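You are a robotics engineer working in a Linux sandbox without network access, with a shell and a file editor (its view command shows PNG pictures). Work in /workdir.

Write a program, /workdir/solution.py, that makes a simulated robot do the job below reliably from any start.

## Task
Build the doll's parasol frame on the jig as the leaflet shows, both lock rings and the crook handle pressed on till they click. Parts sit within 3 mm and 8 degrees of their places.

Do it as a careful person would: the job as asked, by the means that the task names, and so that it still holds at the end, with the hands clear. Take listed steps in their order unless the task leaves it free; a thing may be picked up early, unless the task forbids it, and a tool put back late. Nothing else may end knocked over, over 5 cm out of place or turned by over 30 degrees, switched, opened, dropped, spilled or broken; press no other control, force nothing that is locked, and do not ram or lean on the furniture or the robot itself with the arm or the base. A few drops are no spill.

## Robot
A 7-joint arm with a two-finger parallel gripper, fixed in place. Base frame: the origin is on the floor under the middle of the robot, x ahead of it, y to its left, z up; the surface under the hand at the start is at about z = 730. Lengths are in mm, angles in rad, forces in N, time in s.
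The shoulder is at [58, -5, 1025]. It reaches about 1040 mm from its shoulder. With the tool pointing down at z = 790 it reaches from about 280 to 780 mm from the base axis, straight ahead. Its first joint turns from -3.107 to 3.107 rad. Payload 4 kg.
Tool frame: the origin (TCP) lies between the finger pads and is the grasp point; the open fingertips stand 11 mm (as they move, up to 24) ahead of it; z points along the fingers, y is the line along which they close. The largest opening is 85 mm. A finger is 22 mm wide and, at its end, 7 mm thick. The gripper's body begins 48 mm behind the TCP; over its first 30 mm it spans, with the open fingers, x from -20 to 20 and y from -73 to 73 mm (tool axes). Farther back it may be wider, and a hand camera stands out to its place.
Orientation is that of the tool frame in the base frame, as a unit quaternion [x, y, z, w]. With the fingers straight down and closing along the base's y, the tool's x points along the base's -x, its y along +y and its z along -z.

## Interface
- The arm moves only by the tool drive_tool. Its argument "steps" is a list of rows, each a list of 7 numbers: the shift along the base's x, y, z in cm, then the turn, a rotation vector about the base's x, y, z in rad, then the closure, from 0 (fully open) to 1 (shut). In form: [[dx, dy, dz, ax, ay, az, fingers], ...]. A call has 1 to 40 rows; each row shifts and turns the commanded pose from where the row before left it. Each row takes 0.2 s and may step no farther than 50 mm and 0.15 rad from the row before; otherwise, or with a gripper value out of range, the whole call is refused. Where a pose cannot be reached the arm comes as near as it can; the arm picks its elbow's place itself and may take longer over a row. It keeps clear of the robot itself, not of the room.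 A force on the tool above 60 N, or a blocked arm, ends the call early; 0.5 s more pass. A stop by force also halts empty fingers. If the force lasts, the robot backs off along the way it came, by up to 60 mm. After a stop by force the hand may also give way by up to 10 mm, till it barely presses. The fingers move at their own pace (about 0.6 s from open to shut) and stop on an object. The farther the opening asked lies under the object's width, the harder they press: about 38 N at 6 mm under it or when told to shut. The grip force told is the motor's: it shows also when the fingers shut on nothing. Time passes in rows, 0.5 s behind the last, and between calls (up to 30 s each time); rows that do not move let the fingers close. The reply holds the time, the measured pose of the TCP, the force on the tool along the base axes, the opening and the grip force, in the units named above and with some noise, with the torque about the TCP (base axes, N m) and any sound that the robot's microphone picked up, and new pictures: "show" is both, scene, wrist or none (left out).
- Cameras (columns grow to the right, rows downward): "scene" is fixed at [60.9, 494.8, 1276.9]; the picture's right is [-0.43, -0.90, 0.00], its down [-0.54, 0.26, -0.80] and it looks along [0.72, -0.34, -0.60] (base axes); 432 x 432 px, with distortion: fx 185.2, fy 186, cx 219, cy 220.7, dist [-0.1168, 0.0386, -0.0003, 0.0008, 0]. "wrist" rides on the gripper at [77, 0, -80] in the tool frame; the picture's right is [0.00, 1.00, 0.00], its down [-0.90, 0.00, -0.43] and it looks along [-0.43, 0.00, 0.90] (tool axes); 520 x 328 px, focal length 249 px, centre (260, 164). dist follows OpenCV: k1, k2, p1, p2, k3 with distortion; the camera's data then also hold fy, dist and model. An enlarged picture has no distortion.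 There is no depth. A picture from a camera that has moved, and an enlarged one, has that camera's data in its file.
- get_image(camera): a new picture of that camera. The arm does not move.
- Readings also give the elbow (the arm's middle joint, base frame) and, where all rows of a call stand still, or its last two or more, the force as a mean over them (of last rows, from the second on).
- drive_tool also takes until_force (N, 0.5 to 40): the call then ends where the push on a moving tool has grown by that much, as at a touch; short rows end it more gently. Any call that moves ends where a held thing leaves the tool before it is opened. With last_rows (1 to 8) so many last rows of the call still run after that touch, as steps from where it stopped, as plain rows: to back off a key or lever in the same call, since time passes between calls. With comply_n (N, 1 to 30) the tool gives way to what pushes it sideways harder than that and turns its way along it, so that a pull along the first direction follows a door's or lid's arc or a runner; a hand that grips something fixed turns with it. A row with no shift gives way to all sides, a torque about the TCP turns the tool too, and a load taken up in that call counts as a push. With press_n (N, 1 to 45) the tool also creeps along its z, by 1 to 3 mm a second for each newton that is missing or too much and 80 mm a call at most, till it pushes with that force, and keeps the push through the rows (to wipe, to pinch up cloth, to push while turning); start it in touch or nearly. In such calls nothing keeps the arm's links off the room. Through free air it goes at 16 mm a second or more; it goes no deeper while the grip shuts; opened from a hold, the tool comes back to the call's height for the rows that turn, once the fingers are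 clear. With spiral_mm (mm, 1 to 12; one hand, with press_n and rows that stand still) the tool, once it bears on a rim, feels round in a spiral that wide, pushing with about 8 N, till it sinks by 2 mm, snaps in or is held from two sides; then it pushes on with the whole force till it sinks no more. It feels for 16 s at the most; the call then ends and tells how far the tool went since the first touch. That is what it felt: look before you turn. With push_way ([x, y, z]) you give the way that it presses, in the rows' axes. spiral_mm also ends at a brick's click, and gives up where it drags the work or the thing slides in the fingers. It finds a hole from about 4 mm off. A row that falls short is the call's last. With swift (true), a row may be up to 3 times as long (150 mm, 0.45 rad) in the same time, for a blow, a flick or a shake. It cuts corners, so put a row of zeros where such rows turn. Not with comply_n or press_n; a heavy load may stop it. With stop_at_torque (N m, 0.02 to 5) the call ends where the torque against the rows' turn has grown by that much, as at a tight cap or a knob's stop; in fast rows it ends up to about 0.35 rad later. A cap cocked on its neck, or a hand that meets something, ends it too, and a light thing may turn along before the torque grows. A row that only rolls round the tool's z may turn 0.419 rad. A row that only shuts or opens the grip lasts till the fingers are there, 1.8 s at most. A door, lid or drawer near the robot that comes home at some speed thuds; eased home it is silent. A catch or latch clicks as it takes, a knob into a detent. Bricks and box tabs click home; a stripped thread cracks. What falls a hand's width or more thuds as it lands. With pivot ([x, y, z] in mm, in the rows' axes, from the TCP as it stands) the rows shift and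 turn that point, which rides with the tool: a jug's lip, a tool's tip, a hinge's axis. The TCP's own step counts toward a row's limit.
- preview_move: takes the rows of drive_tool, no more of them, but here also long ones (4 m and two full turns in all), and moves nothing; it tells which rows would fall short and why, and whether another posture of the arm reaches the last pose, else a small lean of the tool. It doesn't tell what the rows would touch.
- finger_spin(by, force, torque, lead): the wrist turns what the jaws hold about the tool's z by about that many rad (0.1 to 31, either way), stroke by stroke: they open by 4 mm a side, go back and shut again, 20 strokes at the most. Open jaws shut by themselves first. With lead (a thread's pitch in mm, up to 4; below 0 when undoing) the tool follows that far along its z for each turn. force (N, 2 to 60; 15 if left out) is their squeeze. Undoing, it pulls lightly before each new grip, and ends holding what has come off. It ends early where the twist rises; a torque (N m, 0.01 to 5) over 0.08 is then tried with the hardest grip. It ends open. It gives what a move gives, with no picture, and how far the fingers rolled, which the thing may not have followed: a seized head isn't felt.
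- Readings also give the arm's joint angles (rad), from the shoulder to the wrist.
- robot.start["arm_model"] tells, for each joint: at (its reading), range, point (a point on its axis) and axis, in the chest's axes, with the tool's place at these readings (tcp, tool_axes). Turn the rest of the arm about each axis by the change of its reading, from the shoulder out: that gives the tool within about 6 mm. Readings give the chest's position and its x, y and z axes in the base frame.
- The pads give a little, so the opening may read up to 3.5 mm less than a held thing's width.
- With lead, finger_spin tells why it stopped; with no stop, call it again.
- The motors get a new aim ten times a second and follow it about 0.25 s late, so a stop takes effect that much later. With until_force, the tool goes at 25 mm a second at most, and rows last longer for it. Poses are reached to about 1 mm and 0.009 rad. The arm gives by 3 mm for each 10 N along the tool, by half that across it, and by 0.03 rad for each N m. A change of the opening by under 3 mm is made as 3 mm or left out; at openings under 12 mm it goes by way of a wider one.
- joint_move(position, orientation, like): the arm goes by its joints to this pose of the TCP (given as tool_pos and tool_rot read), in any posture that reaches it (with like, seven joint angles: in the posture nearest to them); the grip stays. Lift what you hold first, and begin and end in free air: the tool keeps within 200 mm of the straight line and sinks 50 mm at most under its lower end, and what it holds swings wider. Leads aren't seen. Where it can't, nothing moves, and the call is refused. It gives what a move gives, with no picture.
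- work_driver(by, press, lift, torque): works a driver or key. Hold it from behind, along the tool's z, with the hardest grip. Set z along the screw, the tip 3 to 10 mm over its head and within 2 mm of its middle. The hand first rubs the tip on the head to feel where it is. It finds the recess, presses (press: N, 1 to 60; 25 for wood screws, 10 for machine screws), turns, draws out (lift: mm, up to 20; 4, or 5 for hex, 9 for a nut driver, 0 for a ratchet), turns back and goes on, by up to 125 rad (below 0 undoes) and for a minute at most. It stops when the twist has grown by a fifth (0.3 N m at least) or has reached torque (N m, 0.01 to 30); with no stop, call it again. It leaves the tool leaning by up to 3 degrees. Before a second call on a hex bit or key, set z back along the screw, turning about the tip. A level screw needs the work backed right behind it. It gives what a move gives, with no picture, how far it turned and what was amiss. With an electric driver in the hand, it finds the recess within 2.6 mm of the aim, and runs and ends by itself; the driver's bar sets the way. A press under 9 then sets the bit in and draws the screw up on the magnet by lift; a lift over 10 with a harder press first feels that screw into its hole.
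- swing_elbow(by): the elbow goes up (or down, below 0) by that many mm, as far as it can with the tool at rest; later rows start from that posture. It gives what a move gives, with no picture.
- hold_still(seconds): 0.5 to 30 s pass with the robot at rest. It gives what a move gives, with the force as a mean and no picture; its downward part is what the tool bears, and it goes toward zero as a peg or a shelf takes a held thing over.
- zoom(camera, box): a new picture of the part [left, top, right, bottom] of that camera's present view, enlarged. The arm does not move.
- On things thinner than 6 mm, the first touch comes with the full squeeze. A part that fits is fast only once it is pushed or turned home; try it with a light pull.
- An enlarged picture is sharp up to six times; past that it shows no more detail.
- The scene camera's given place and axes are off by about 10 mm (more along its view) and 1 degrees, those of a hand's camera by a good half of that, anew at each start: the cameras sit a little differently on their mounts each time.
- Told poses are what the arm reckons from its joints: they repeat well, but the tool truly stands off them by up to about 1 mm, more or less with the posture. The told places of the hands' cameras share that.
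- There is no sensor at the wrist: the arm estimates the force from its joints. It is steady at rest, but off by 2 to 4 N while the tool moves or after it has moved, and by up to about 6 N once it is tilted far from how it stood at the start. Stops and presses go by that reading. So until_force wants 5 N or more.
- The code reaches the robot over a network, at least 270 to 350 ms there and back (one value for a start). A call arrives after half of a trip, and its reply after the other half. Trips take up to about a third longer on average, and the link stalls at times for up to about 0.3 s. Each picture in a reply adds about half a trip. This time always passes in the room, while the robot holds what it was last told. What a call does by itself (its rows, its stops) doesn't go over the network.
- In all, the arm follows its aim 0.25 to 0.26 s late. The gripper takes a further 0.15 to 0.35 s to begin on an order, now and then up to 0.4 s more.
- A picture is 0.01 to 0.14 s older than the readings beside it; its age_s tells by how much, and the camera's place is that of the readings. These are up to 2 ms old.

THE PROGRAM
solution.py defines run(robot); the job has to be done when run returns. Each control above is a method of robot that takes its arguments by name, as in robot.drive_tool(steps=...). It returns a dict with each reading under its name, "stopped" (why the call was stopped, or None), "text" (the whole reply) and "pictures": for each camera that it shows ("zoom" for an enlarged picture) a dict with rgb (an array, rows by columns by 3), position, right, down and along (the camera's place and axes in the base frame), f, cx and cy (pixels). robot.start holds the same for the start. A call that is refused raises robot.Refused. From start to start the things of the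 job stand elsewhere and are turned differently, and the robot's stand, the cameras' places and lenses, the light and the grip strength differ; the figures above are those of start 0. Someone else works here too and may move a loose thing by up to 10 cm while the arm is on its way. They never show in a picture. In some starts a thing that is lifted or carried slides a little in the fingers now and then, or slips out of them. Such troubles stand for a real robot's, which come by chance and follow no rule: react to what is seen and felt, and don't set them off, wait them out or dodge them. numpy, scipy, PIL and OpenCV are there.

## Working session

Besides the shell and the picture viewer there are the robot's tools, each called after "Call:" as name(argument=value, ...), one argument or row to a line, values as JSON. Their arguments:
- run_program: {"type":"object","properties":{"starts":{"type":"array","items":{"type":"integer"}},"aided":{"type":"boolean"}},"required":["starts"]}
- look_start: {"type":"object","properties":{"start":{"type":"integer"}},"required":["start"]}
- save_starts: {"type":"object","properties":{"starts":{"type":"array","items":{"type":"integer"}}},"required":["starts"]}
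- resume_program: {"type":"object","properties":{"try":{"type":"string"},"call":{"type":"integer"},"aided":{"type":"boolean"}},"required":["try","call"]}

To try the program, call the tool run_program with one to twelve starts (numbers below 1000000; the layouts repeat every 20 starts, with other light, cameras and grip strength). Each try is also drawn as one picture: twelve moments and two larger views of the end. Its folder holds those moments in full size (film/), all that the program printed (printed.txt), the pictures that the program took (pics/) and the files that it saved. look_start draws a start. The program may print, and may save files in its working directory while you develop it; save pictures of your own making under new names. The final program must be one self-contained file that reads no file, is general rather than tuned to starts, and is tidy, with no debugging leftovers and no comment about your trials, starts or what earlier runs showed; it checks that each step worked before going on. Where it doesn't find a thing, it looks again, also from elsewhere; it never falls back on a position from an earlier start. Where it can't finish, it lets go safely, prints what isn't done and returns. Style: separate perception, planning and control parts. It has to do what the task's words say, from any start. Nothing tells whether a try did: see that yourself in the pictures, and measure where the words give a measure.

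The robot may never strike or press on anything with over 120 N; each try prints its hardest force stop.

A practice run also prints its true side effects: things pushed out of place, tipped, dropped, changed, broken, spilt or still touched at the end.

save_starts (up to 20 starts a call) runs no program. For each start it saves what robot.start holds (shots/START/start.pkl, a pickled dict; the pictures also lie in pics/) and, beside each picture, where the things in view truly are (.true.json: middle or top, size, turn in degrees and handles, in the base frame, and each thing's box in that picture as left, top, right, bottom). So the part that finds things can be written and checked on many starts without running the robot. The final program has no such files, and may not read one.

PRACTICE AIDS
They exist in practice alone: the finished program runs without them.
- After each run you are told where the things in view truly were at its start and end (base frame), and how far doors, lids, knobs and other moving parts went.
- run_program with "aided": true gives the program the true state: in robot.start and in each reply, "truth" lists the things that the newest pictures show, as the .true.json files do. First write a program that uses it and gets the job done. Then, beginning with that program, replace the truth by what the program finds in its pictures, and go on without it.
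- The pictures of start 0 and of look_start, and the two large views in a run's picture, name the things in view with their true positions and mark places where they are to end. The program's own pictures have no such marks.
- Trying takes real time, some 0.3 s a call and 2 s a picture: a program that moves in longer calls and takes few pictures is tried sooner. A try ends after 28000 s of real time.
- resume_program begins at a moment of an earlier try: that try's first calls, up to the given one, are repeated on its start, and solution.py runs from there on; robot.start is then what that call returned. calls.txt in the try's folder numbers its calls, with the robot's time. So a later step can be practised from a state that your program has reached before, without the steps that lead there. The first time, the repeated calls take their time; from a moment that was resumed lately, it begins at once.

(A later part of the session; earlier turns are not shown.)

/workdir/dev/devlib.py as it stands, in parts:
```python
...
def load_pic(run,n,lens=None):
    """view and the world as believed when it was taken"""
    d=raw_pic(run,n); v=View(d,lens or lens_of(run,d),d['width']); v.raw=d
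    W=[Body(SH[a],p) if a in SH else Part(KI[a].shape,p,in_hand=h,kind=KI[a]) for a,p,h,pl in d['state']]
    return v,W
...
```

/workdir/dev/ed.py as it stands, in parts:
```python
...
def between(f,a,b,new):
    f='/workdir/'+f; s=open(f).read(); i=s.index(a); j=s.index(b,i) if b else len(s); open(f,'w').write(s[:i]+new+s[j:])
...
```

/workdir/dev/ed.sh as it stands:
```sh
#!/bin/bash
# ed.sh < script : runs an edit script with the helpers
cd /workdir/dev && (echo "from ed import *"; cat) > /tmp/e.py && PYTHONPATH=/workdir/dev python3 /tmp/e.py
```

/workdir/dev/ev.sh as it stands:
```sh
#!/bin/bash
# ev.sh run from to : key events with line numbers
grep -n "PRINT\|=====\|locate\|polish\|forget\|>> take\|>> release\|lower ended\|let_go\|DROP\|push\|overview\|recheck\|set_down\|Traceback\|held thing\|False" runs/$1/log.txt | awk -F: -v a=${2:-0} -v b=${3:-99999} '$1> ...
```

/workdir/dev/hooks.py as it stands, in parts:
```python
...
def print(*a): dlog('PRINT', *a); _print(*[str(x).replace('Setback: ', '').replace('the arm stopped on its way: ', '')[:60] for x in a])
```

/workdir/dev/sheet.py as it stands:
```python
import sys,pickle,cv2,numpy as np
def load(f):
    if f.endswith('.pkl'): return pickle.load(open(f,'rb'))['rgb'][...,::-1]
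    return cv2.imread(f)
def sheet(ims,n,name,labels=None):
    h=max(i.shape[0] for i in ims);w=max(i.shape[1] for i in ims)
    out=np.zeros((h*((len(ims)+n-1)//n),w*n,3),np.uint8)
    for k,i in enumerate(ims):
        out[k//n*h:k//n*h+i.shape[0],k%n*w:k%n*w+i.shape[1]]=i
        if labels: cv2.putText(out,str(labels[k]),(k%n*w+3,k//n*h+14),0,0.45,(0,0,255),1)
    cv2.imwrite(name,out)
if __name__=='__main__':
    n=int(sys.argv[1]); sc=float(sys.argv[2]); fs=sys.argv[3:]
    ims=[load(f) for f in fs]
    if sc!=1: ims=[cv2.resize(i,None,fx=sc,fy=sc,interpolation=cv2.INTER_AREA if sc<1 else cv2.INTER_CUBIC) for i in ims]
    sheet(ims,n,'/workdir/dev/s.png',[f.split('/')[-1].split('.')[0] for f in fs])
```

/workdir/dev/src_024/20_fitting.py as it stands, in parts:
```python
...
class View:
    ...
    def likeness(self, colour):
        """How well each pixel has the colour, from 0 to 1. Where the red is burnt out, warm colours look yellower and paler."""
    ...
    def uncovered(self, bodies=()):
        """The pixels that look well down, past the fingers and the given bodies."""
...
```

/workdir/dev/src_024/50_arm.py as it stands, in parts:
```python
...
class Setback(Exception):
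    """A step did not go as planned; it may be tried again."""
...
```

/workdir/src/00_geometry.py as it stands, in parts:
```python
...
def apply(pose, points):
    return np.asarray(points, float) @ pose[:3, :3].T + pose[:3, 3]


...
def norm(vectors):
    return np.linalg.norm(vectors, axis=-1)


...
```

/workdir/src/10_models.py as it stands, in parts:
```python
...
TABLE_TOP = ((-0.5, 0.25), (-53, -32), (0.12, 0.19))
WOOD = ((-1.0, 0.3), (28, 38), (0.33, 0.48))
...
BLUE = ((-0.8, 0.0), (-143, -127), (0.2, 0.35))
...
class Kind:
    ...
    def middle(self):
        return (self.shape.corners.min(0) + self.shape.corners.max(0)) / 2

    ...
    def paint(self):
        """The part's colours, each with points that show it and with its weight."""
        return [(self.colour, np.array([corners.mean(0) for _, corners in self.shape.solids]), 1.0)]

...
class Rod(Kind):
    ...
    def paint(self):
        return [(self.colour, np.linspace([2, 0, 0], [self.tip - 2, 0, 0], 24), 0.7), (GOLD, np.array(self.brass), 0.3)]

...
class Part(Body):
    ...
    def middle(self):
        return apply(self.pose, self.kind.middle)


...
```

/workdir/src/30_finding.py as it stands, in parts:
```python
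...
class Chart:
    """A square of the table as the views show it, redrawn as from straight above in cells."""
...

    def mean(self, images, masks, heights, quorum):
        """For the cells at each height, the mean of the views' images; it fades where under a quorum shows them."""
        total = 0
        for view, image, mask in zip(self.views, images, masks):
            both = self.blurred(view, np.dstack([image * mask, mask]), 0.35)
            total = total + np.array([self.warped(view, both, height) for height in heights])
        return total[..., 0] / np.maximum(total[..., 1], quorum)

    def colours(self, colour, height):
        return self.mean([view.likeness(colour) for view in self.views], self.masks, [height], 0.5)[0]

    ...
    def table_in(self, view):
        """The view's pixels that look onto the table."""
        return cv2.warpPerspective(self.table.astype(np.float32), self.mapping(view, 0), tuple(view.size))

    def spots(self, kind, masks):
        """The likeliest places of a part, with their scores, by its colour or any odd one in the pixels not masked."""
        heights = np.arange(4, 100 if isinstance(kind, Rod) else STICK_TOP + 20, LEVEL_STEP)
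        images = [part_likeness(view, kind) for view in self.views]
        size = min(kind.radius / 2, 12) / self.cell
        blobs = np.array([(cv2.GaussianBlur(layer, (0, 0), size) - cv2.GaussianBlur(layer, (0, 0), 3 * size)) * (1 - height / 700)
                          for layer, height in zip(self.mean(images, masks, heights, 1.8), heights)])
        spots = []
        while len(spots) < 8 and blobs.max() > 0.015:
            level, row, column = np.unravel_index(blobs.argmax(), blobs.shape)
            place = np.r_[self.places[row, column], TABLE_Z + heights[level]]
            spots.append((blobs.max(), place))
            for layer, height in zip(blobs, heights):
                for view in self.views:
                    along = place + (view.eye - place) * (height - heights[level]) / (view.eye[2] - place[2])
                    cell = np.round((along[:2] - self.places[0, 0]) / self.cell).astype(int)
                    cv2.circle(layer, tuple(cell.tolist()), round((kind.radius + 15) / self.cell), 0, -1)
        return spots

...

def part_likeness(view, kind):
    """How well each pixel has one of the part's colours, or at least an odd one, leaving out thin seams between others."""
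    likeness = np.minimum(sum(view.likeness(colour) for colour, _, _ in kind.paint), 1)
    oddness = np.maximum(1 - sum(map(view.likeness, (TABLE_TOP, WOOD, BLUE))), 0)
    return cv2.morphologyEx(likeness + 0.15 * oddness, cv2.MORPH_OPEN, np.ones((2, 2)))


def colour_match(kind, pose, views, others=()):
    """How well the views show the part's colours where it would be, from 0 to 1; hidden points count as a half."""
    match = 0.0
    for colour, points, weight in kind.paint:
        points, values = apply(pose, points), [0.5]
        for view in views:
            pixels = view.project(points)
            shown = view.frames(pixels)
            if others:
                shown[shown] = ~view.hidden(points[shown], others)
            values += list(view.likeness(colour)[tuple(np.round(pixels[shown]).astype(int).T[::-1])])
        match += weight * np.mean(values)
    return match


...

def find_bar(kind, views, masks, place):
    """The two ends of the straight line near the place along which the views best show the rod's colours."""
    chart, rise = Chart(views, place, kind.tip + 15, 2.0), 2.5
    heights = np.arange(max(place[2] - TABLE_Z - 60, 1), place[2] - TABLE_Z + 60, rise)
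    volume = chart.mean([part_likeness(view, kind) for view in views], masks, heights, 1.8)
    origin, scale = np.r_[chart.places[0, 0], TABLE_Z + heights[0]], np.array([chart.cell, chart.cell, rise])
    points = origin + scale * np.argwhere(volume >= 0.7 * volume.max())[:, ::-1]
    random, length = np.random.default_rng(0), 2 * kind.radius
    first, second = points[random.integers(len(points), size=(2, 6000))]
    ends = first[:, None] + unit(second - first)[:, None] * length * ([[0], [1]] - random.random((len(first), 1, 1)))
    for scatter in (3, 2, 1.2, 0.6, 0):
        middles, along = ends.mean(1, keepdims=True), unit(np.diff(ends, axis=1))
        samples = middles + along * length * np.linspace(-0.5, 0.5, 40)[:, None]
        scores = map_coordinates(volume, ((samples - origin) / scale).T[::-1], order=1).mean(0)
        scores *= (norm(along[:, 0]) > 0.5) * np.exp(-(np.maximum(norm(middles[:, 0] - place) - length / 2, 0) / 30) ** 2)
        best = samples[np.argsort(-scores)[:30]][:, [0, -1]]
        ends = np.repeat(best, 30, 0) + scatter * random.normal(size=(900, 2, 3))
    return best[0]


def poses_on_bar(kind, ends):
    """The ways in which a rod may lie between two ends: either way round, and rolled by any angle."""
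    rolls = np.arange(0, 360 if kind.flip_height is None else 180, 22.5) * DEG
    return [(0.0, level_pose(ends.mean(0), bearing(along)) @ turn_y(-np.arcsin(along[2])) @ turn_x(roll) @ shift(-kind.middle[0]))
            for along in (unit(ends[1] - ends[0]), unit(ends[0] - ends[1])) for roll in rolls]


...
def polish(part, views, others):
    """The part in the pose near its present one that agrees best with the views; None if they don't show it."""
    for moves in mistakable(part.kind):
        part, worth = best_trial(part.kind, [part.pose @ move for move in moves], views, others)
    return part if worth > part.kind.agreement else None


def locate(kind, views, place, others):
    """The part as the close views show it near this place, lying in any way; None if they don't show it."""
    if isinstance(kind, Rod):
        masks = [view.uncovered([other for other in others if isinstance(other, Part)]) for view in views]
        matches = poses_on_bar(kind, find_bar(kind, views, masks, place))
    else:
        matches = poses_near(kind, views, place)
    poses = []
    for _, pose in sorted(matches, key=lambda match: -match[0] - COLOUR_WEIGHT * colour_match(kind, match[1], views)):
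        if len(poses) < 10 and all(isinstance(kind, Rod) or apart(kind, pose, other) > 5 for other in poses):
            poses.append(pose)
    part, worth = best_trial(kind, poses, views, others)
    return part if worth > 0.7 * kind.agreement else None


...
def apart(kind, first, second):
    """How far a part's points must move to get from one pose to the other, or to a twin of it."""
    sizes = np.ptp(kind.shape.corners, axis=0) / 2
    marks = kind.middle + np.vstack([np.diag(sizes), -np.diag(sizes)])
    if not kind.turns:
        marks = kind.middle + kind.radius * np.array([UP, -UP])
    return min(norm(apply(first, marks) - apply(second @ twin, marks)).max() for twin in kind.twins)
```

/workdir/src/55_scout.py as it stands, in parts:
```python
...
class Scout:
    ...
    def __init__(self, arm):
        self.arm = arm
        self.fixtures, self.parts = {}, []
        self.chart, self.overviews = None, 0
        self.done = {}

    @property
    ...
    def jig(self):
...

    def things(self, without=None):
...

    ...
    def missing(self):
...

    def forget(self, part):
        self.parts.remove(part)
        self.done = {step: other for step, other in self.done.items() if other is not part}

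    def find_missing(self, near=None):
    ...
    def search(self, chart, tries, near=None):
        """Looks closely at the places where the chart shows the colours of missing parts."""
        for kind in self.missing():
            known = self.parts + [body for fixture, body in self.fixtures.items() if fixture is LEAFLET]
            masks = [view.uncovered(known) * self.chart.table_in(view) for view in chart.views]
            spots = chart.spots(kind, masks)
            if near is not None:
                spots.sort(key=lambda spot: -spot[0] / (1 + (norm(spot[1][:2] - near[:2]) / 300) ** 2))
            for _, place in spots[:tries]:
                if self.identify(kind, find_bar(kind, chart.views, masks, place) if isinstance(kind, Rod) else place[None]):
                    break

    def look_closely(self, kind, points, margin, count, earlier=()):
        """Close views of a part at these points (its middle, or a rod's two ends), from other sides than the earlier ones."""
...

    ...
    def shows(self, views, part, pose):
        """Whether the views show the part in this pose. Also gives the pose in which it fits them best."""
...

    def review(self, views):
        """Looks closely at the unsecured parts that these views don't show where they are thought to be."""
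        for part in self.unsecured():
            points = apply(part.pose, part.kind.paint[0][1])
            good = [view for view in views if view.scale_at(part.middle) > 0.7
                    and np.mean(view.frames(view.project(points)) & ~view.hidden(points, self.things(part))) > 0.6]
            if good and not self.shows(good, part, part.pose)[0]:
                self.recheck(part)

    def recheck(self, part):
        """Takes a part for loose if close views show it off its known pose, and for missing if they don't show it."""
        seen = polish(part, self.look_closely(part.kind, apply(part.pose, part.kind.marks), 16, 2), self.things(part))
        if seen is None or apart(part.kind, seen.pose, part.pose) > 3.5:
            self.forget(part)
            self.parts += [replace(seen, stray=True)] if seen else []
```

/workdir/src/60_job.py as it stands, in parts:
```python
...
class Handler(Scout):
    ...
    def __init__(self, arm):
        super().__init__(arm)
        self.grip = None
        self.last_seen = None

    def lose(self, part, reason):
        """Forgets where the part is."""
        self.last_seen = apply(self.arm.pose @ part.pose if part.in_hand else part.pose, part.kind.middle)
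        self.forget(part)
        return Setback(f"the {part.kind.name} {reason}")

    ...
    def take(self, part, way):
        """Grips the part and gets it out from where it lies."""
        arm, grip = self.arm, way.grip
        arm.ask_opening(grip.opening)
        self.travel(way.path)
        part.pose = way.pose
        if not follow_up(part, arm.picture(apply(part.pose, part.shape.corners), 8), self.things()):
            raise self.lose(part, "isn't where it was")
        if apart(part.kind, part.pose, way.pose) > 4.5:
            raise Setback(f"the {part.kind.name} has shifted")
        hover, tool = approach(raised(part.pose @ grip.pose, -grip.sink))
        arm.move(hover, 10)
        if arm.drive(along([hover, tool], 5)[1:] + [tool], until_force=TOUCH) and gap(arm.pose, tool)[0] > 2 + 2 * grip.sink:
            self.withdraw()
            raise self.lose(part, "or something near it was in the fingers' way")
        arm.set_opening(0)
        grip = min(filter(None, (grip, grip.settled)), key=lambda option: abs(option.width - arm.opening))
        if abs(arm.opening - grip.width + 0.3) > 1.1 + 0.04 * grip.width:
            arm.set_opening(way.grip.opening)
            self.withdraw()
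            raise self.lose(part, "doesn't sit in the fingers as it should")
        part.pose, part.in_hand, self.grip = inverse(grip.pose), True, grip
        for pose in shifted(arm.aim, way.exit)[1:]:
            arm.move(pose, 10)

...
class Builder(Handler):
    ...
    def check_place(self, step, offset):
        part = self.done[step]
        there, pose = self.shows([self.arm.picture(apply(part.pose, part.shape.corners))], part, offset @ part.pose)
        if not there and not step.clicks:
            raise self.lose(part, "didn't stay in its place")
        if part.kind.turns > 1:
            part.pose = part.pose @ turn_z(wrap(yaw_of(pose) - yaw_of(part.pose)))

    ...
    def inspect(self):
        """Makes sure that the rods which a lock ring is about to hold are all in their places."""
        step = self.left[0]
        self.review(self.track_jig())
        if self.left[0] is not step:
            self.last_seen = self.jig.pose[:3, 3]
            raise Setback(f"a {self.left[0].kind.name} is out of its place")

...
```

```bash
cd /workdir && sed -n '366,392p' runs/025_start8/log.txt | cut -c1-210; W=170 dev/ev.sh 025_start8 392 915 | head -70
```

```text
>> advance ========== 11 stretcher
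>> take stretcher at [457. 422. 755.] up [0. 0. 1.] w 3.9 at [38.  0. 20.] z [ 0.34 -0.   -0.94] cost 0.0 waycost 0.3
  #213 529.7s drive_tool26 up112  pos [452.2 421.6 813.2] F [ 1.4  0.4 -0.1] w 15.9  
  pic59 #214 zoom 2.1 view-aim [-0.31  0.33  0.03] q [ 1.15  0.76  0.3   1.64  0.12  0.55 -0.99]
fit64 take stretcher True d [-0.65  0.58 -0.19  0.03  0.03 -0.04] | 1.16 1.16 1.16 0.96 1.08
  #215 531.9s drive_tool2 up-0  pos [451.7 421.7 813.3] F [ 2.1 -1.  -1.4] w 15.9  
  #216 534.5s drive_tool9 up-5 {'until_force': 8.0} pos [451.7 421.7 775.5] F [ 1.2 -1.9 -0.9] w 15.9  
  #217 535.9s drive_tool1 up0  pos [451.8 421.8 775.7] F [ 1.2 -1.9 -0.6] w 3.9  
  #218 537.9s drive_tool6 up38  pos [451.8 422.  813.5] F [ 0.4 -1.3  0.7] w 3.9  
  #219 543.8s drive_tool22 up30  pos [603.  141.6 844.1] F [-0.7  1.5  1.7] w 3.9  
  pic60 #220 zoom 1.0 view-aim [-0.43  0.43  1.81] q [ 0.28  0.85  0.16  1.22 -0.23  1.19 -0.59]
  best follow_in_hand stretcher 0.83 d [11.57  0.11  0.01 -0.08 -0.9  -0.19] | 0.84 0.84 0.84 0.83 0.74
fit65 sight stretcher 0.85 d [-0.21  0.05 -0.32 -0.04 -0.73 -0.05] jig 0.79 d [ 0.33 -0.29  0.27  0.    0.    0.  ]
    in hand off grip [-0.33  0.06 -0.62 -0.04 -1.55 -0.1 ]
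  #221 545.9s drive_tool2 up0  pos [603.7 140.7 843.6] F [-0.3  1.9  0.5] w 3.9  
  #222 549.0s drive_tool12 up-5 {'until_force': 8.0} pos [604.1 140.7 821.3] F [-0.9  1.3  2.6] w 3.9  
<< lower ended 1.5 []
>> release at [567. 163. 820.] up [-0.47 -0.    0.88] tool z [-0.14  0.08 -0.99]
  #223 550.3s drive_tool2 up3  pos [603.  140.6 821.6] F [-0.1  0.7 -1.2] w 3.9  
  #224 551.7s drive_tool1 up0  pos [603.1 140.6 821.6] F [ 0.5  0.6 -2. ] w 15.9  
  #225 553.5s drive_tool5 up38  pos [603.7 140.5 860. ] F [-1.4  1.1  0.9] w 15.9  
  pic61 #226 zoom 2.1 view-aim [-0.17 -0.02  1.02] q [ 0.27  0.85  0.15  1.18 -0.23  1.25 -0.59]
fit66 check_place stretcher worth 1.06 edge 0.80 d [ 0.53 -0.48  2.16  0.11 -0.9   0.28]
>> forget stretcher [599. 144. 801.]
!! put: the stretcher didn't stay in its place
PRINT Setback: the stretcher didn't stay in its place
>> recover 
414:fit71 locate stretcher none mid [590.44 172.63 779.01] up [0.76 0.09 0.65] | 0.41/0.18/0 0.40/0.21/90 0.40/0.16/6 0.39/0.14/5 0.39/0.15/6 0.38/0.16/10
420:fit72 locate stretcher none mid [586.75 164.91 768.1 ] up [0.71 0.64 -0.3 ] | 0.41/0.19/0 0.41/0.18/1 0.41/0.18/10 0.40/0.16/9 0.39/0.16/3 0.38/0.15/7
421:overview 
437:fit73 locate stretcher none mid [589.79 137.79 779.25] up [0.91 0.23 -0.35] | 0.49/0.28/0 0.47/0.24/5 0.43/0.21/5 0.42/0.20/6 0.42/0.24/8 0.41/0.19/6
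443:fit74 locate stretcher none mid [583.35 159.08 772.51] up [0.94 0.13 0.32] | 0.47/0.27/0 0.46/0.27/3 0.42/0.28/90 0.40/0.24/90 0.37/0.22/89 0.37/0.21/90
444:= 11 stretcher
445:take stretcher at [454 456 755] up [0 0 1] w 3.9 at [38 0 20] z [0.34 0 -0.94] cost 0.0 waycost 0.3
466:<< lower ended 11.8 []
483:<< lower ended 9.4 []
493:<< lower ended 5.0 []
502:<< lower ended 4.0 []
503:release at [567 163 820] up [-0.47 0 0.88] tool z [-0.18 0.08 -0.98]
510:= 12 stretcher
511:take stretcher at [452 490 755] up [0 0 1] w 3.9 at [38 0 20] z [0.34 0 -0.94] cost 0.0 waycost 0.3
526:<< lower ended 0.9 []
527:release at [567 179 820] up [-0.47 0 0.88] tool z [-0.13 -0.08 -0.99]
534:= 13 stretcher
535:take stretcher at [450 523 755] up [0 0 1] w 3.9 at [38 0 20] z [0.34 0 -0.94] cost 0.0 waycost 0.4
550:<< lower ended 1.9 []
551:release at [553 187 820] up [-0.47 0 0.88] tool z [0 -0.17 -0.99]
558:= 14 stretcher
559:take stretcher at [447 557 755] up [0 0 1] w 3.9 at [38 0 20] z [0.34 0 -0.94] cost 0.0 waycost 0.5
574:<< lower ended 1.1 []
575:release at [539 178 820] up [-0.47 0 0.88] tool z [0.14 -0.08 -0.99]
582:= 15 stretcher
584:PRINT no stretcher is to be seen
605:recheck 
610:fit99 polish stretcher FOUND mid [600.28 143.94 803.2 ] up [0.51 0.01 -0.86] moved 89 | 1.10/0.84 rival 1.07/92 1.06/4
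611:forget stretcher [599 144 801]
620:fit103 locate stretcher none mid [595.61 150.66 775.26] up [0.95 0.26 -0.19] | 0.41/0.26/0 0.39/0.27/4 0.39/0.29/9 0.38/0.24/90 0.36/0.22/6 0.35/0.26/2
626:fit104 locate stretcher none mid [539.27 299.13 774.4 ] up [0.93 0.09 0.36] | 0.23/0.17/0 0.22/0.19/91 0.22/0.16/5 0.21/0.19/92 0.21/0.19/90 0.20/0.17/93
627:overview 
644:fit105 locate stretcher FOUND mid [602.44 152.96 777.02] up [0.88 -0.15 0.46] | 0.76/0.47/0* 0.65/0.40/98 0.65/0.39/98 0.61/0.35/98 0.60/0.35/94 0.60/0.35/93
647:fit106 polish stretcher none mid [604.86 153.6 776.05] up [0.88 -0.13 0.45] moved 3 | 0.41/0.19 rival 0.40/3 0.39/6
653:fit107 locate stretcher none mid [608.96 152.04 772.99] up [0.91 -0.14 0.4 ] | 0.47/0.24/0 0.43/0.23/93 0.42/0.23/93 0.42/0.24/93 0.40/0.21/93 0.34/0.14/90
659:fit108 locate stretcher none mid [435.5 230.12 776.82] up [-0.92 0.21 0.32] | 0.26/0.24/0 0.24/0.18/90 0.23/0.17/92 0.20/0.17/6 0.18/0.16/6 0.18/0.16/7
660:= 11 stretcher
661:take stretcher at [600 144 803] up [0.51 0.01 -0.86] w 3.9 at [47 0 -18] z [0 0 1] cost 0.0 waycost 0.7
676:<< lower ended 6.8 []
692:<< lower ended 6.3 []
701:<< lower ended 6.9 []
711:<< lower ended 6.9 []
720:<< lower ended 6.4 []
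730:<< lower ended 6.1 []
732:set_down 
740:<< lower ended 1.0 []
741:release at [418 385 755] up [0 0 -1] tool z [0.01 -0.02 -1 ]
746:PRINT the stretcher wouldn't go into its place
771:fit125 locate stretcher none mid [601.14 150.36 764.47] up [0.75 -0.09 0.65] | 0.42/0.23/0 0.36/0.17/5 0.31/0.15/90 0.31/0.15/91 0.30/0.15/93 0.29/0.14/91
777:fit126 locate stretcher none mid [580.05 160.84 759.52] up [0.63 -0.26 0.73] | 0.44/0.20/0 0.42/0.20/92 0.41/0.19/92 0.41/0.16/8 0.41/0.16/8 0.40/0.18/92
778:overview 
794:fit127 locate stretcher FOUND mid [598.52 151.29 772.63] up [-0.93 0.24 -0.29] | 0.58/0.33/8 0.57/0.36/0* 0.57/0.30/89 0.52/0.27/89 0.52/0.28/6 0.51/0.29/6
798:fit128 polish stretcher none mid [595.39 152.98 777.36] up [0.91 0.15 0.37] moved 95 | 0.63/0.40 rival 0.62/12 0.59/13
804:fit129 locate stretcher none mid [515.78 141.66 772.18] up [0.88 0.47 0.07] | 0.48/0.42/0 0.41/0.36/6 0.41/0.35/1 0.32/0.26/7 0.29/0.23/8 0.27/0.22/8
810:fit130 locate stretcher FOUND mid [574.17 151.89 791.29] up [0.83 0.36 -0.42] | 0.52/0.26/0* 0.44/0.18/9 0.43/0.18/6 0.42/0.18/10 0.40/0.17/99 0.35/0.09/4
813:fit131 polish stretcher none mid [567.29 144.82 779.04] up [0.83 0.36 -0.44] moved 16 | 0.41/0.22 rival 0.39/6 0.38/4
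819:fit132 locate stretcher FOUND mid [593.17 152.05 779.79] up [0.9 0.24 0.37] | 0.52/0.35/0* 0.42/0.28/90 0.41/0.26/89 0.40/0.23/3 0.39/0.17/94 0.33/0.19/91
822:fit133 polish stretcher none mid [601.97 158.72 771.35] up [0.91 0.16 0.38] moved 15 | 0.35/0.24 rival 0.32/8 0.32/7
823:= 11 stretcher
824:take stretcher at [459 388 755] up [0 0 -1] w 3.9 at [38 0 -20] z [0.34 0 0.94] cost 0.0 waycost 0.5
829:PRINT the stretcher has shifted
855:fit141 locate stretcher FOUND mid [589.27 155.65 781.57] up [0.94 0.26 -0.2 ] | 0.61/0.37/0* 0.57/0.33/8 0.52/0.31/91 0.52/0.30/95 0.52/0.31/94 0.49/0.28/94
859:fit142 polish stretcher none mid [587.56 155.52 782.57] up [0.93 -0.27 -0.26] moved 9 | 0.50/0.30 rival 0.48/3 0.46/16
865:fit143 locate stretcher none mid [585.69 158.07 763.04] up [0.66 0.75 -0.1 ] | 0.42/0.19/0 0.41/0.18/7 0.41/0.18/7 0.40/0.17/6 0.39/0.16/9 0.39/0.16/2
866:overview 
883:fit144 locate stretcher none mid [594.3 151.95 775.36] up [-0.95 0.21 -0.24] | 0.39/0.21/0 0.39/0.18/90 0.38/0.18/90 0.38/0.17/90 0.36/0.16/90 0.34/0.19/89
889:fit145 locate stretcher none mid [594.97 152.33 777.12] up [0.92 0.22 -0.32] | 0.38/0.22/0 0.38/0.21/1 0.37/0.17/9 0.37/0.17/8 0.36/0.16/6 0.35/0.15/7
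895:fit146 locate stretcher FOUND mid [598 151.46 771.86] up [0.92 0.21 -0.33] | 0.80/0.51/3 0.73/0.45/0* 0.70/0.41/7 0.68/0.45/103 0.66/0.39/94 0.66/0.41/95
899:fit147 polish stretcher none mid [594.65 152.34 771.54] up [0.89 -0.41 -0.2 ] moved 10 | 0.64/0.37 rival 0.62/6 0.60/5
905:fit148 locate stretcher none mid [436.46 91.1 766.33] up [-0.79 0.17 0.58] | 0.22/0.19/0 0.19/0.16/9 0.18/0.15/12 0.18/0.15/90 0.18/0.15/10 0.17/0.15/91
```

```bash
cd /workdir && sed -n '239,333p' runs/025_start5/log.txt | grep -v review | cut -c1-200; sed -n '823,829p;906,912p' runs/025_start8/log.txt | cut -c1-200
```

```text
>> advance ========== 7 lock ring
>> inspect 
>> track_jig 
  #147 366.2s swing_elbow {'by': 300} pos [460.1 117.1 835.9] F [ 0.7 -0.7  1.7] w 16.8  out of reach, approached as far as the arm can: row 1
  #148 369.3s drive_tool9 up100  pos [527.9 128.6 936.9] F [-0.3 -0.6  1.3] w 16.8  
  pic45 #149 zoom 1.4 view-aim [0.04 0.17 0.47] q [ 0.09  0.39  0.04  1.83 -0.52  0.76 -1.8 ]
  #150 375.0s drive_tool20 up34  pos [593.1 145.7 936.1] F [-0.7 -0.5 -0.6] w 16.8  
  pic46 #151 zoom 1.4 view-aim [-0.54 -0.81 -0.36] q [ 0.07  0.93 -0.18  0.84 -0.12  1.69 -0.72]
fit34 track_jig jig 0.75 d [-0.16  0.06  0.    0.    0.    0.01]
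fit35 track_jig jig 0.76 d [0. 0. 0. 0. 0. 0.]
>> take lock ring at [527. -80. 752.] up [0. 0. 1.] w 50.0 at [ 5.  0. 25.] z [-0.62 -0.   -0.79] cost 2.1 waycost 0.2
  #152 380.6s drive_tool8 up-8  pos [527.6 -86.5 810.3] F [-0.3  0.6 -1.4] w 62.1  
  pic47 #153 zoom 4.0 view-aim [-0.61 -0.02 -0.13] q [-0.54  0.99 -0.12  1.3  -0.39  1.35 -0.66]
fit48 take lockring True d [ 0.02  0.48  0.32  0.1   0.02 -0.  ] | 1.12
  #154 382.6s drive_tool2 up0  pos [528.8 -86.1 810.7] F [-0.5  1.1 -0.5] w 62.1  
  #155 385.3s drive_tool9 up-5 {'until_force': 8.0} pos [528.5 -86.  772.9] F [ 0.1 -0.7 -0.8] w 62.1  
  #156 387.3s drive_tool1 up0  pos [528.6 -86.  773.2] F [ 0.1 -0.8 -0.8] w 49.9  
  #157 389.4s drive_tool6 up38  pos [528.7 -86.7 811.8] F [ 0.2 -0.3 -1.8] w 49.9  
  #158 397.3s drive_tool26 up209  pos [551.2 164.4 962.5] F [ 1.4 -0.6 -2. ] w 49.9  
  pic48 #159 zoom 4.4 view-aim [-0.66 -0.31  0.84] q [-0.18  0.59 -0.2   1.57 -0.63  1.1  -1.23]
  best follow_in_hand lockring 0.60 d [-0.47  0.43 -0.4   0.14  3.77  0.  ] | 0.60 0.60 0.18 0.60 0.18
fit49 sight lockring 0.60 d [-0.06  0.   -0.02  0.01  0.03 -0.  ] jig 0.71 d [-0.85  0.24 -0.    0.    0.    0.  ]
    in hand off grip [-0.46  0.43 -0.39  0.14  3.76 -0.  ]
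>> set_down 
  #160 408.1s drive_tool39 up58  pos [ 447.  -343.4  781.1] F [-0.4  0.3 -1.3] w 49.9  
  pic49 #161 zoom 4.8 view-aim [ 0.9  -0.3   1.22] q [-1.    0.86  0.11  1.7  -0.95  0.88 -0.8 ]
  best follow_in_hand lockring 0.70 d [-0.12 -0.05 -0.03  0.03  0.03  0.  ] | 0.70 0.17 0.12 0.70 0.70
fit50 sight lockring 0.70 d [-0.01  0.   -0.    0.    0.    0.  ] jig 0.00 d [0. 0. 0. 0. 0. 0.]
    in hand off grip [-0.59  0.38 -0.42  0.18  3.8  -0.  ]
  #162 410.6s drive_tool2 up0  pos [ 445.9 -343.2  781. ] F [0.3 0.6 0.7] w 49.9  
  #163 413.5s drive_tool10 up-5 {'until_force': 8.0} pos [ 446.5 -343.5  755.6] F [ 0.7 -1.5  5.1] w 49.9  
<< lower ended 0.2 []
>> release at [ 450. -340.  730.] up [0. 0. 1.] tool z [ 0.49  0.28 -0.83]
  #164 414.8s drive_tool2 up2  pos [ 445.9 -342.6  755.5] F [-0.9 -0.4  1.2] w 49.9  
  #165 416.7s drive_tool1 up0  pos [ 446.  -342.6  755.5] F [-0.1 -1.   1.5] w 62.1  
  #166 418.5s drive_tool5 up38  pos [ 446.1 -343.1  794.2] F [-2.1  1.9  0.2] w 62.1  
!! put: the lock ring wouldn't go into its place
PRINT Setback: the lock ring wouldn't go into its place
>> recover 
  #167 420.4s drive_tool5 up30  pos [ 446.2 -343.2  824.1] F [ 0.2 -0.3 -0.4] w 62.1  
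>> advance ========== 7 lock ring
>> inspect 
>> track_jig 
  #168 424.6s drive_tool14 up120  pos [551.5 164.1 944.2] F [-2.7 -0.2  0.6] w 62.1  
  pic50 #169 zoom 1.4 view-aim [ 0.17 -0.06  1.14] q [ 0.3   0.55  0.09  1.45 -0.2   1.12 -1.71]
  #170 429.6s drive_tool16 up-0  pos [557.3 170.5 943.7] F [-0.4 -1.1  1.4] w 62.1  
  pic51 #171 zoom 1.4 view-aim [-0.52 -1.34  0.36] q [ 0.18  0.72 -0.28  1.19  0.17  1.4  -0.18]
fit51 track_jig jig 0.72 d [-0.1   0.07  0.    0.    0.   -0.01]
fit52 track_jig jig 0.72 d [0. 0. 0. 0. 0. 0.]
>> take lock ring at [ 528. -164.  752.] up [0. 0. 1.] w 50.0 at [ 5.  0. 25.] z [-0.62 -0.   -0.79] cost 2.1 waycost 0.3
  #172 437.5s drive_tool19 up27  pos [ 530.3 -159.6  811.5] F [-0.4 -0.7  3.4] w 62.1  
  pic52 #173 zoom 4.0 view-aim [-0.49  0.07  0.41] q [-0.12  0.95 -0.23  1.41  0.76  1.32  0.61]
fit60 take lockring True d [-0.08  0.32 -0.07  0.07 -0.13 -0.  ] | 1.13
  #174 439.6s drive_tool2 up-0  pos [ 530.2 -159.8  810.3] F [-1.4 -0.9  1.7] w 62.1  
  #175 442.3s drive_tool9 up-5 {'until_force': 8.0} pos [ 531.  -159.2  773.2] F [-0.6 -1.3  0.5] w 62.1  
  #176 444.3s drive_tool1 up0  pos [ 530.6 -159.5  773.5] F [ 0.2 -1.   2. ] w 49.6  
  #177 446.4s drive_tool6 up38  pos [ 530.5 -159.4  811.7] F [ 1.2 -1.1 -0.5] w 49.6  
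  #178 455.6s drive_tool30 up209  pos [552.2 176.  962. ] F [0.9 0.9 0.7] w 49.6  
  pic53 #179 zoom 4.4 view-aim [0.43 0.34 0.65] q [ 0.47  0.89 -0.41  1.03  0.76  1.78  0.73]
  best follow_in_hand lockring 0.77 d [-0.24  0.55 -0.68  1.19  0.04 -0.  ] | 0.77 0.77 0.23 0.77 0.77
fit61 sight lockring 0.77 d [-0.04  0.01 -0.01  0.03  0.01  0.  ] jig 0.84 d [ 0.56 -0.07  0.    0.    0.    0.  ]
    in hand off grip [-0.25  0.56 -0.68  1.21  0.04  0.  ]
  #180 458.1s drive_tool2 up0  pos [552.1 175.8 962.1] F [0.  0.1 0. ] w 49.6  
  #181 466.6s drive_tool38 up-5 {'until_force': 8.0} pos [551.9 175.6 805.2] F [-1.4 -1.5  7.3] w 49.6  
<< lower ended 1.3 []
  #182 470.0s drive_tool12 up1 {'until_force': 27} pos [551.8 176.3 800.6] F [-8.5 -4.4 26.6] w 49.9  heard: snap
  #183 471.9s drive_tool5 up18  pos [551.8 176.  803.5] F [-1.8  0.  -2. ] w 49.6  
<< press ended 1.0 ['heard: snap']
>> release at [552. 171. 778.] up [0. 0. 1.] tool z [ 0.02 -0.62 -0.79]
  #184 473.0s drive_tool1 up0  pos [551.8 176.  803.7] F [-1.9  0.1 -1.8] w 49.6  
  #185 474.5s drive_tool1 up0  pos [552.  175.4 804.4] F [ 0.2 -1.5 -1.3] w 62.7  
  #186 476.4s drive_tool5 up38  pos [550.6 175.1 842.5] F [0.2 0.2 1.9] w 62.7  
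  pic54 #187 zoom 4.3 view-aim [ 0.26 -0.26  0.36] q [ 0.47  1.01 -0.38  1.18  0.79  1.55  0.56]
fit62 check_place lockring worth 1.09 edge 0.78 d [ 0.73  0.2   0.02  0.04 -0.    0.  ]
<< advance cpu 6.7
>> advance ========== 8 sleeve
>> advance ========== 11 stretcher
>> take stretcher at [459. 388. 755.] up [ 0.  0. -1.] w 3.9 at [ 38.  -0. -20.] z [0.34 0.   0.94] cost 0.0 waycost 0.5
  #494 1240.0s drive_tool24 up97  pos [454.1 387.8 812.6] F [0.1 2.  0.7] w 16.5  
  pic156 #495 zoom 2.1 view-aim [-0.51  0.24  0.09] q [ 1.12  0.72  0.31  1.74  0.12  0.47 -0.94]
fit134 take stretcher True d [-12.28   0.82  -0.15   0.23   0.05   0.09] | 1.01 0.96 1.00 0.94 1.08
!! take: the stretcher has shifted
PRINT Setback: the stretcher has shifted
>> advance ========== 11 stretcher
>> take stretcher at [447. 386. 755.] up [ 0. -0. -1.] w 3.9 at [ 51.  -0. -20.] z [0.42 0.   0.91] cost 0.8 waycost 0.4
  #549 1431.3s drive_tool15 up0  pos [454.2 386.  813.1] F [2.  0.5 0.5] w 15.6  
  pic181 #550 zoom 2.1 view-aim [-1.1  -0.53  0.43] q [ 1.17  0.71  0.32  1.81  0.34  0.37 -1.18]
fit149 take stretcher True d [11.73  0.06 -0.21  0.02  0.1  -0.03] | 0.88 0.93 0.88 0.99 0.91
!! take: the stretcher has shifted
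PRINT Setback: the stretcher has shifted
```

```bash
cd /workdir && dev/ed.sh <<'E'
sub(F,'''    def mean(self, images, masks, heights, quorum):
        """For the cells at each height, the mean of the views' images; it fades where under a quorum shows them."""
        total = 0
        for view, image, mask in zip(self.views, images, masks):''','''    def mean(self, masked_images, heights, quorum):
        """For the cells at each height, the mean of the views' images; it fades where under a quorum shows them."""
        total = 0
        for view, (image, mask) in zip(self.views, masked_images):''')
sub(F,"self.mean([view.likeness(colour) for view in self.views], self.masks, [height], 0.5)[0]","self.mean([(view.likeness(colour), mask) for view, mask in zip(self.views, self.masks)], [height], 0.5)[0]")
sub(F,'''    def spots(self, kind, masks):
        """The likeliest places of a part, with their scores, by its colour or any odd one in the pixels not masked."""''','''    def spots(self, kind, clues):
        """The likeliest places of a part, with their scores, by the clues in each view."""''')
sub(F,'''        images = [part_likeness(view, kind) for view in self.views]
''','')
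sub(F,"self.mean(images, masks, heights, 1.8)","self.mean(clues, heights, 1.8)")
between(F,'def part_likeness(','def colour_match(','''def clues_in(view, kind, known, within=1):
    """How much each pixel hints at a missing part, and the mask of the pixels that can tell: those of known things
    with its colour can't. Its brass, or any odd colour, counts only off all known things; thin seams don't count."""
    oddness = np.maximum(1 - sum(map(view.likeness, (TABLE_TOP, WOOD, BLUE))), 0)
    slight = sum(view.likeness(colour) for colour, _, _ in kind.paint[1:]) + 0.15 * oddness
    hints = np.minimum(view.likeness(kind.colour) + slight * view.uncovered(known), 1.15)
    alike = [body for body in known if not isinstance(body, Part) or any(paint[0] == kind.colour for paint in body.kind.paint)]
    return cv2.morphologyEx(hints, cv2.MORPH_OPEN, np.ones((2, 2))), view.uncovered(alike) * within


''')
sub(F,"def find_bar(kind, views, masks, place):","def find_bar(kind, views, clues, place):")
sub(F,"chart.mean([part_likeness(view, kind) for view in views], masks, heights, 1.8)","chart.mean(clues, heights, 1.8)")
sub(F,'''        masks = [view.uncovered([other for other in others if isinstance(other, Part)]) for view in views]
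        matches = poses_on_bar(kind, find_bar(kind, views, masks, place))''','''        clues = [clues_in(view, kind, [other for other in others if isinstance(other, Part)]) for view in views]
        matches = poses_on_bar(kind, find_bar(kind, views, clues, place))''')
sub(S,'''            masks = [view.uncovered(known) * self.chart.table_in(view) for view in chart.views]
            spots = chart.spots(kind, masks)''','''            clues = [clues_in(view, kind, known, self.chart.table_in(view)) for view in chart.views]
            spots = chart.spots(kind, clues)''')
sub(S,"find_bar(kind, chart.views, masks, place)","find_bar(kind, chart.views, clues, place)")
between(S,'    def recheck(',None,'''    def recheck(self, part):
        """Tells whether close views show a part in its known pose. If not, it is taken for loose or for missing."""
        views = self.look_closely(part.kind, apply(part.pose, part.kind.marks), 16, 2)
        if part in self.done.values() and self.shows(views, part, part.pose)[0]:
            return True
        seen = polish(part, views, self.things(part))
        if seen and apart(part.kind, seen.pose, part.pose) < 3.5:
            return True
        self.forget(part)
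        self.parts += [replace(seen, stray=True)] if seen else []
        return False
''')
sub(S,'''    def forget(self, part):
        self.parts.remove(part)
''','''    def forget(self, part):
        self.last_seen = apply(self.arm.pose @ part.pose if part.in_hand else part.pose, part.kind.middle)
        self.parts.remove(part)
''')
sub(S,"        self.done = {}\n","        self.done, self.last_seen = {}, None\n")
sub(J,'''        self.grip = None
        self.last_seen = None
''','''        self.grip = None
''')
sub(J,'''        self.last_seen = apply(self.arm.pose @ part.pose if part.in_hand else part.pose, part.kind.middle)
        self.forget(part)''','''        self.forget(part)''')
sub(J,'''            self.last_seen = self.jig.pose[:3, 3]
''','')
sub(J,'''            raise Setback(f"the {part.kind.name} has shifted")''','''            self.recheck(part)
            raise Setback(f"the {part.kind.name} has shifted")''')
sub(J,'''        if not there and not step.clicks:
            raise self.lose(part, "didn't stay in its place")
        if part.kind.turns > 1:''','''        if not (there or step.clicks or self.recheck(part)):
            raise Setback(f"the {part.kind.name} didn't stay in its place")
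        if there and part.kind.turns > 1:''')
E
cat dev/devlib.py | head -60; grep -n "pic[0-9]* \|identify\|locate\|look\|overview\|track_jig" runs/025_start5/log.txt | sed -n '/^53[0-9]/,/^600/p' | cut -c1-150 | head -50
```

```text
import sys,glob,pickle,json,os,time
sys.path.insert(0,'/workdir/dev')
from sheet import sheet
for _f in sorted(glob.glob('/workdir/src/*.py')):
    exec(compile(open(_f).read(),_f,'exec'),globals())
np.set_printoptions(precision=2,suppress=True,linewidth=170)
def overlay(v,bodies,others=(),scale=1,spacing=4,gamma=0.75,crop=None):
    im=(255*(v.rgb[...,::-1]/255.)**gamma).astype(np.uint8)
    im=cv2.resize(im,None,fx=scale,fy=scale,interpolation=cv2.INTER_CUBIC); allpx=[]
    for b in bodies:
        pts,px,n=v.edge_samples(b,[*bodies,*others],spacing)
        if not len(pts): continue
        allpx.append(px)
        w,s=v.steps(px,n,3); ok=(s*np.exp(-0.5*w**2)).max(1)>0.3
        for p,o in zip(px,ok):
            q=np.round((p+0.5)*scale-0.5).astype(int)
            im[max(q[1],0):q[1]+1+(scale>1),max(q[0],0):q[0]+1+(scale>1)]=(0,255,0) if o else (255,0,255)
    if crop and allpx:
        c=(np.vstack(allpx).min(0)+np.vstack(allpx).max(0))/2*scale; h=np.array(crop)//2
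        c=np.clip(c,h,np.maximum(np.array(im.shape[1::-1])-h,h)).astype(int); im=im[c[1]-h[1]:c[1]+h[1],c[0]-h[0]:c[0]+h[0]]
    return im
SH={f.name:f.shape for f in FIXTURES}
KI={k.name.replace(' ',''):k for k in (NOTCH,RUNNER,RING,SLEEVE,CUP,COLLAR,CROOK,RIB,STRETCHER)}
def raw_pic(run,n):
    d=pickle.load(open(glob.glob('/workdir/runs/%s/v%03d.pkl'%(run,n))[0],'rb')); d['rgb']=cv2.imdecode(d['png'],1); return d
_TONE={}
def lens_of(run,d):
    L=Lens()
    if 'lens' in d: L.pose,L.told_places,L.table_tone=d['lens'][0],[d['lens'][1]],d['lens'][2]
    else: L.pose,L.told_places=inverse(NOMINAL_MOUNT)@d['mount'],[np.zeros(6)]
    if L.table_tone is None:
        if run not in _TONE:
            L.balance([View(raw_pic(run,k),L,85) for k in range(1,8) if glob.glob('/workdir/runs/%s/v%03d.pkl'%(run,k))]); _TONE[run]=L.table_tone
        L.table_tone=_TONE[run]
    return L
def load_pic(run,n,lens=None):
    """view and the world as believed when it was taken"""
    d=raw_pic(run,n); v=View(d,lens or lens_of(run,d),d['width']); v.raw=d
    W=[Body(SH[a],p) if a in SH else Part(KI[a].shape,p,in_hand=h,kind=KI[a]) for a,p,h,pl in d['state']]
    return v,W
def D6(a,b): return twist_between(a,b)*[1,1,1,57.3,57.3,57.3]
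535:  pic81 #306 zoom 2.3 view-aim [-0.72  0.81  0.14] q [ 0.88  0.63  0.89  1.9  -0.77  0.82 -2.2 ]
542:>> track_jig 
544:  pic82 #309 zoom 1.4 view-aim [ 0.07 -0.23  0.28] q [ 0.56  0.44  0.7   1.87 -0.84  0.92 -1.51]
547:  pic83 #312 zoom 1.4 view-aim [ 0.36  1.03 -0.08] q [ 0.52  0.44 -0.16  1.76  0.59  0.87  1.59]
548:fit90 track_jig jig 0.76 d [-0.23  0.21  0.    0.    0.    0.04]
549:fit91 track_jig jig 0.76 d [0. 0. 0. 0. 0. 0.]
551:  pic84 #314 zoom 1.0 view-aim [-0.37  0.28 -0.37] q [ 0.36  0.5  -0.04  1.54  0.13  1.14  1.11]
553:  pic85 #316 zoom 1.0 view-aim [-0.68  0.25 -0.35] q [ 0.04  0.37 -0.43  1.82  0.3   0.84  2.52]
555:  pic86 #318 zoom 1.0 view-aim [ 0.46 -0.92 -0.05] q [ 0.58  0.49  0.65  1.67 -0.52  1.12 -1.33]
562:>> identify stretcher [[521.0, 168.0, 848.0], [489.0, 126.0, 775.0]]
564:  pic87 #320 zoom 4.1 view-aim [ 0.87 -0.04 -0.31] q [ 0.66  0.51  0.44  1.72 -0.27  0.98 -0.64]
566:  pic88 #322 zoom 2.8 view-aim [ 0.78 -0.62 -0.01] q [ 0.69  0.49 -0.01  1.87  0.74  0.88  1.15]
567:fit98 locate stretcher none mid [509.92 150.68 792.49] up [ 0.97  0.17 -0.18] cpu 0.9 | 0.40/0.24/0 0.39/0.22/9 0.39/0.21/9 0.39/0.21/9 0.38/0.22/
568:>> identify stretcher [[485.0, 102.0, 724.0], [497.0, 142.0, 804.0]]
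570:  pic89 #324 zoom 3.4 view-aim [ 0.98 -0.49 -0.54] q [ 0.43  0.72  0.34  1.52 -0.27  1.24 -0.01]
572:  pic90 #326 zoom 2.9 view-aim [ 0.87 -0.54  0.41] q [ 0.23  0.47 -0.19  2.    0.52  0.52  2.05]
573:fit99 locate stretcher none mid [491.   140.99 788.  ] up [-0.72  0.47  0.52] cpu 1.0 | 0.44/0.27/0 0.40/0.25/9 0.39/0.22/11 0.37/0.20/6 0.37/0.21
574:>> overview 
576:  pic91 #328 zoom 1.0 view-aim [ 0.37 -0.21  0.09] q [ 0.3   0.33 -0.46  1.25 -0.29  1.62  1.63]
578:  pic92 #330 zoom 1.0 view-aim [ 0.63  0.62 -0.65] q [-0.09  0.29 -0.27  1.29 -0.35  1.66  1.75]
580:  pic93 #332 zoom 1.0 view-aim [ 0.18 -0.29  0.32] q [-0.45  0.29 -0.07  1.28 -0.4   1.71  1.85]
582:  pic94 #334 zoom 1.0 view-aim [ 0.15  0.07 -0.15] q [-0.8   0.32  0.12  1.23 -0.45  1.76  1.93]
584:  pic95 #336 zoom 1.0 view-aim [0.08 0.08 0.25] q [-1.13  0.39  0.34  1.14 -0.52  1.83  2.01]
585:>> identify stretcher [[513.0, 148.0, 809.0], [542.0, 143.0, 725.0]]
587:  pic96 #338 zoom 2.4 view-aim [-0.48 -0.99 -0.51] q [ 0.06  0.58  0.18  1.91 -0.95  0.82 -1.02]
589:  pic97 #340 zoom 4.5 view-aim [ 0.62 -0.8  -0.06] q [-0.01  0.67 -0.4   1.62  0.33  0.92  1.32]
590:fit100 locate stretcher none mid [509.98 141.43 783.25] up [0.82 0.51 0.26] cpu 1.5 | 0.49/0.33/0 0.49/0.33/92 0.48/0.33/91 0.47/0.32/91 0.47/0.32
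591:>> identify stretcher [[447.0, 103.0, 766.0], [524.0, 146.0, 779.0]]
593:  pic98 #342 zoom 3.1 view-aim [ 0.27 -0.61 -0.18] q [ 0.01  0.72  0.12  1.57 -0.55  1.24 -0.67]
595:  pic99 #344 zoom 3.1 view-aim [ 0.72  0.12 -0.23] q [-0.04  0.57 -0.37  1.78  0.29  0.85  1.36]
596:fit101 locate stretcher none mid [523.48 144.3  773.26] up [0.9  0.23 0.37] cpu 0.9 | 0.38/0.19/0 0.35/0.20/89 0.35/0.16/3 0.34/0.19/92 0.31/0.16/
602:>> track_jig 
604:  pic100 #347 zoom 1.4 view-aim [ 0.54  0.59 -0.47] q [ 0.13  0.6  -0.49  1.46  0.45  1.15  1.63]
606:  pic101 #349 zoom 1.4 view-aim [0.34 0.41 0.06] q [ 0.31  0.69 -0.13  1.2   0.14  1.38  0.34]
607:fit102 track_jig jig 0.70 d [-0.    0.12  0.    0.    0.    0.03]
608:fit103 track_jig jig 0.71 d [0. 0. 0. 0. 0. 0.]
610:  pic102 #351 zoom 1.0 view-aim [-0.07 -0.16  0.07] q [-0.08  0.49 -0.64  1.69  0.43  1.02  2.16]
613:  pic103 #354 zoom 1.0 view-aim [ 0.84  0.15 -0.09] q [ 0.43  0.42  0.37  1.73 -0.37  0.99 -1.73]
615:  pic104 #356 zoom 1.0 view-aim [ 0.67 -0.39 -0.18] q [ 0.43  0.38  0.08  1.75  0.03  0.94 -0.65]
621:>> identify stretcher [[520.0, 150.0, 843.0], [498.0, 150.0, 756.0]]
623:  pic105 #358 zoom 3.7 view-aim [ 0.43 -0.38 -0.8 ] q [ 0.01  0.56 -0.37  1.67  0.26  0.96  1.09]
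625:  pic106 #360 zoom 2.3 view-aim [-0.55  0.25  0.13] q [ 0.08  0.49  0.2   1.94 -0.9   0.85 -1.09]
626:fit109 locate stretcher none mid [510.09 141.15 777.19] up [ 0.97  0.14 -0.21] cpu 1.1 | 0.34/0.15/0 0.34/0.19/92 0.34/0.15/6 0.31/0.16/14 0.30/0.
627:>> identify stretcher [[438.0, 114.0, 757.0], [510.0, 151.0, 795.0]]
629:  pic107 #362 zoom 3.2 view-aim [ 0.4  -0.74 -0.09] q [ 0.47  0.62 -0.36  1.85  0.86  1.08  0.73]
631:  pic108 #364 zoom 3.1 view-aim [-0.36 -0.97  0.  ] q [ 0.02  0.62  0.17  1.77 -0.68  1.09 -0.76]
632:fit110 locate stretcher none mid [505.76 148.05 799.18] up [-0.58  0.51 -0.63] cpu 0.8 | 0.34/0.18/0 0.34/0.17/10 0.33/0.15/90 0.33/0.16/4 0.32/0.
633:>> overview 
635:  pic109 #366 zoom 1.0 view-aim [-1.22 -1.52 -0.69] q [ 0.69  0.76 -0.7   0.6   0.04  1.83  1.39]
637:  pic110 #368 zoom 1.0 view-aim [-0.58 -0.66  0.28] q [ 0.2   0.7  -0.64  0.7  -0.04  1.79  1.45]
```

```bash
cd /workdir/dev && cat > f6.py <<'E'
from devlib import *
def trial(run,ns,drop=None):
    v0,W=load_pic(run,ns[0]); vs=[load_pic(run,n,v0.lens)[0] for n in ns]
    parts=[b for b in W if isinstance(b,Part) and not b.in_hand]; jig=W[0]
    placed=[p for p,(a,_,h,pl) in zip(W,v0.raw['state']) if pl is not None and isinstance(p.kind,Rod)]
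    out=[]
    for p in placed[::2]:
        known=[q for q in parts if q is not p]; kind=p.kind
        ch=Chart(vs,np.r_[p.middle[:2],760],260,3); cl=[clues_in(v,kind,known) for v in vs]
        sp=ch.spots(kind,cl)[:2]; ends=apply(p.pose,kind.marks); errs=[]
        for s,place in sp:
            e=find_bar(kind,vs,cl,place); errs.append(min(norm(e-ends).max(),norm(e[::-1]-ends).max()))
        out.append('%s %s'%(kind.name[:3],np.round(errs)))
    print(run,ns,*out)
trial('025_start5',[84,85,86]); trial('025_start5',[102,103,104]); trial('025_start5',[91,92,93,94,95])
E
python3 f6.py; cut -c1-400 /tmp/c.txt | grep -v "^ok\|^plain"; cut -d' ' -f1 /tmp/c.txt | sort | uniq -c
```

```text
025_start5 [84, 85, 86] rib [ 16. 169.] rib [ 79. 260.] rib [ 25. 295.] str [ 9. 92.] str [  6. 116.] str [ 7. 91.]
025_start5 [102, 103, 104] rib [12. 12.] rib [318. 322.] rib [  9. 295.] str [10. 94.] str [114.   8.] str [10. 91.]
025_start5 [91, 92, 93, 94, 95] rib [122. 424.] rib [81. 46.] rib [41. 43.] str [70. 84.] str [  7. 111.] str [89. 92.]
FAIL c_12_9 runner takes35 rows4630 cpu89 | take c1.7+0.7 ; DROP h237 -> jig r71 h35 up[ 0.4 0.8 -0.4] ; swap ; drag -> jig r116 h35 up[ 0.4 0.8 -0.4] ; take c3.3+1.1 ; set [1. 0. 0.] -> table h19 up[ 0.9 0. -0.4] ; take c3.0+0.7 ; set [1. 0. 0.] -> table h19 up[ 0.9 0. -0.4] ; take c3.0+0.7 ; set [1. 0. 0.] -> table h19 up[ 0.9 0. -0.4] ; take c3.0+0.7 ; set [1. 0. 0.] -> table h19 up[ 0.9 0. -0.
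     joints [-0.79  0.99 -0.43  0.94  0.6   1.45  0.91] [ 503.6  -417.92  872.96] [-0.24 -0.14 -0.96]
      1 
      1 FAIL
    172 ok
     10 plain
```

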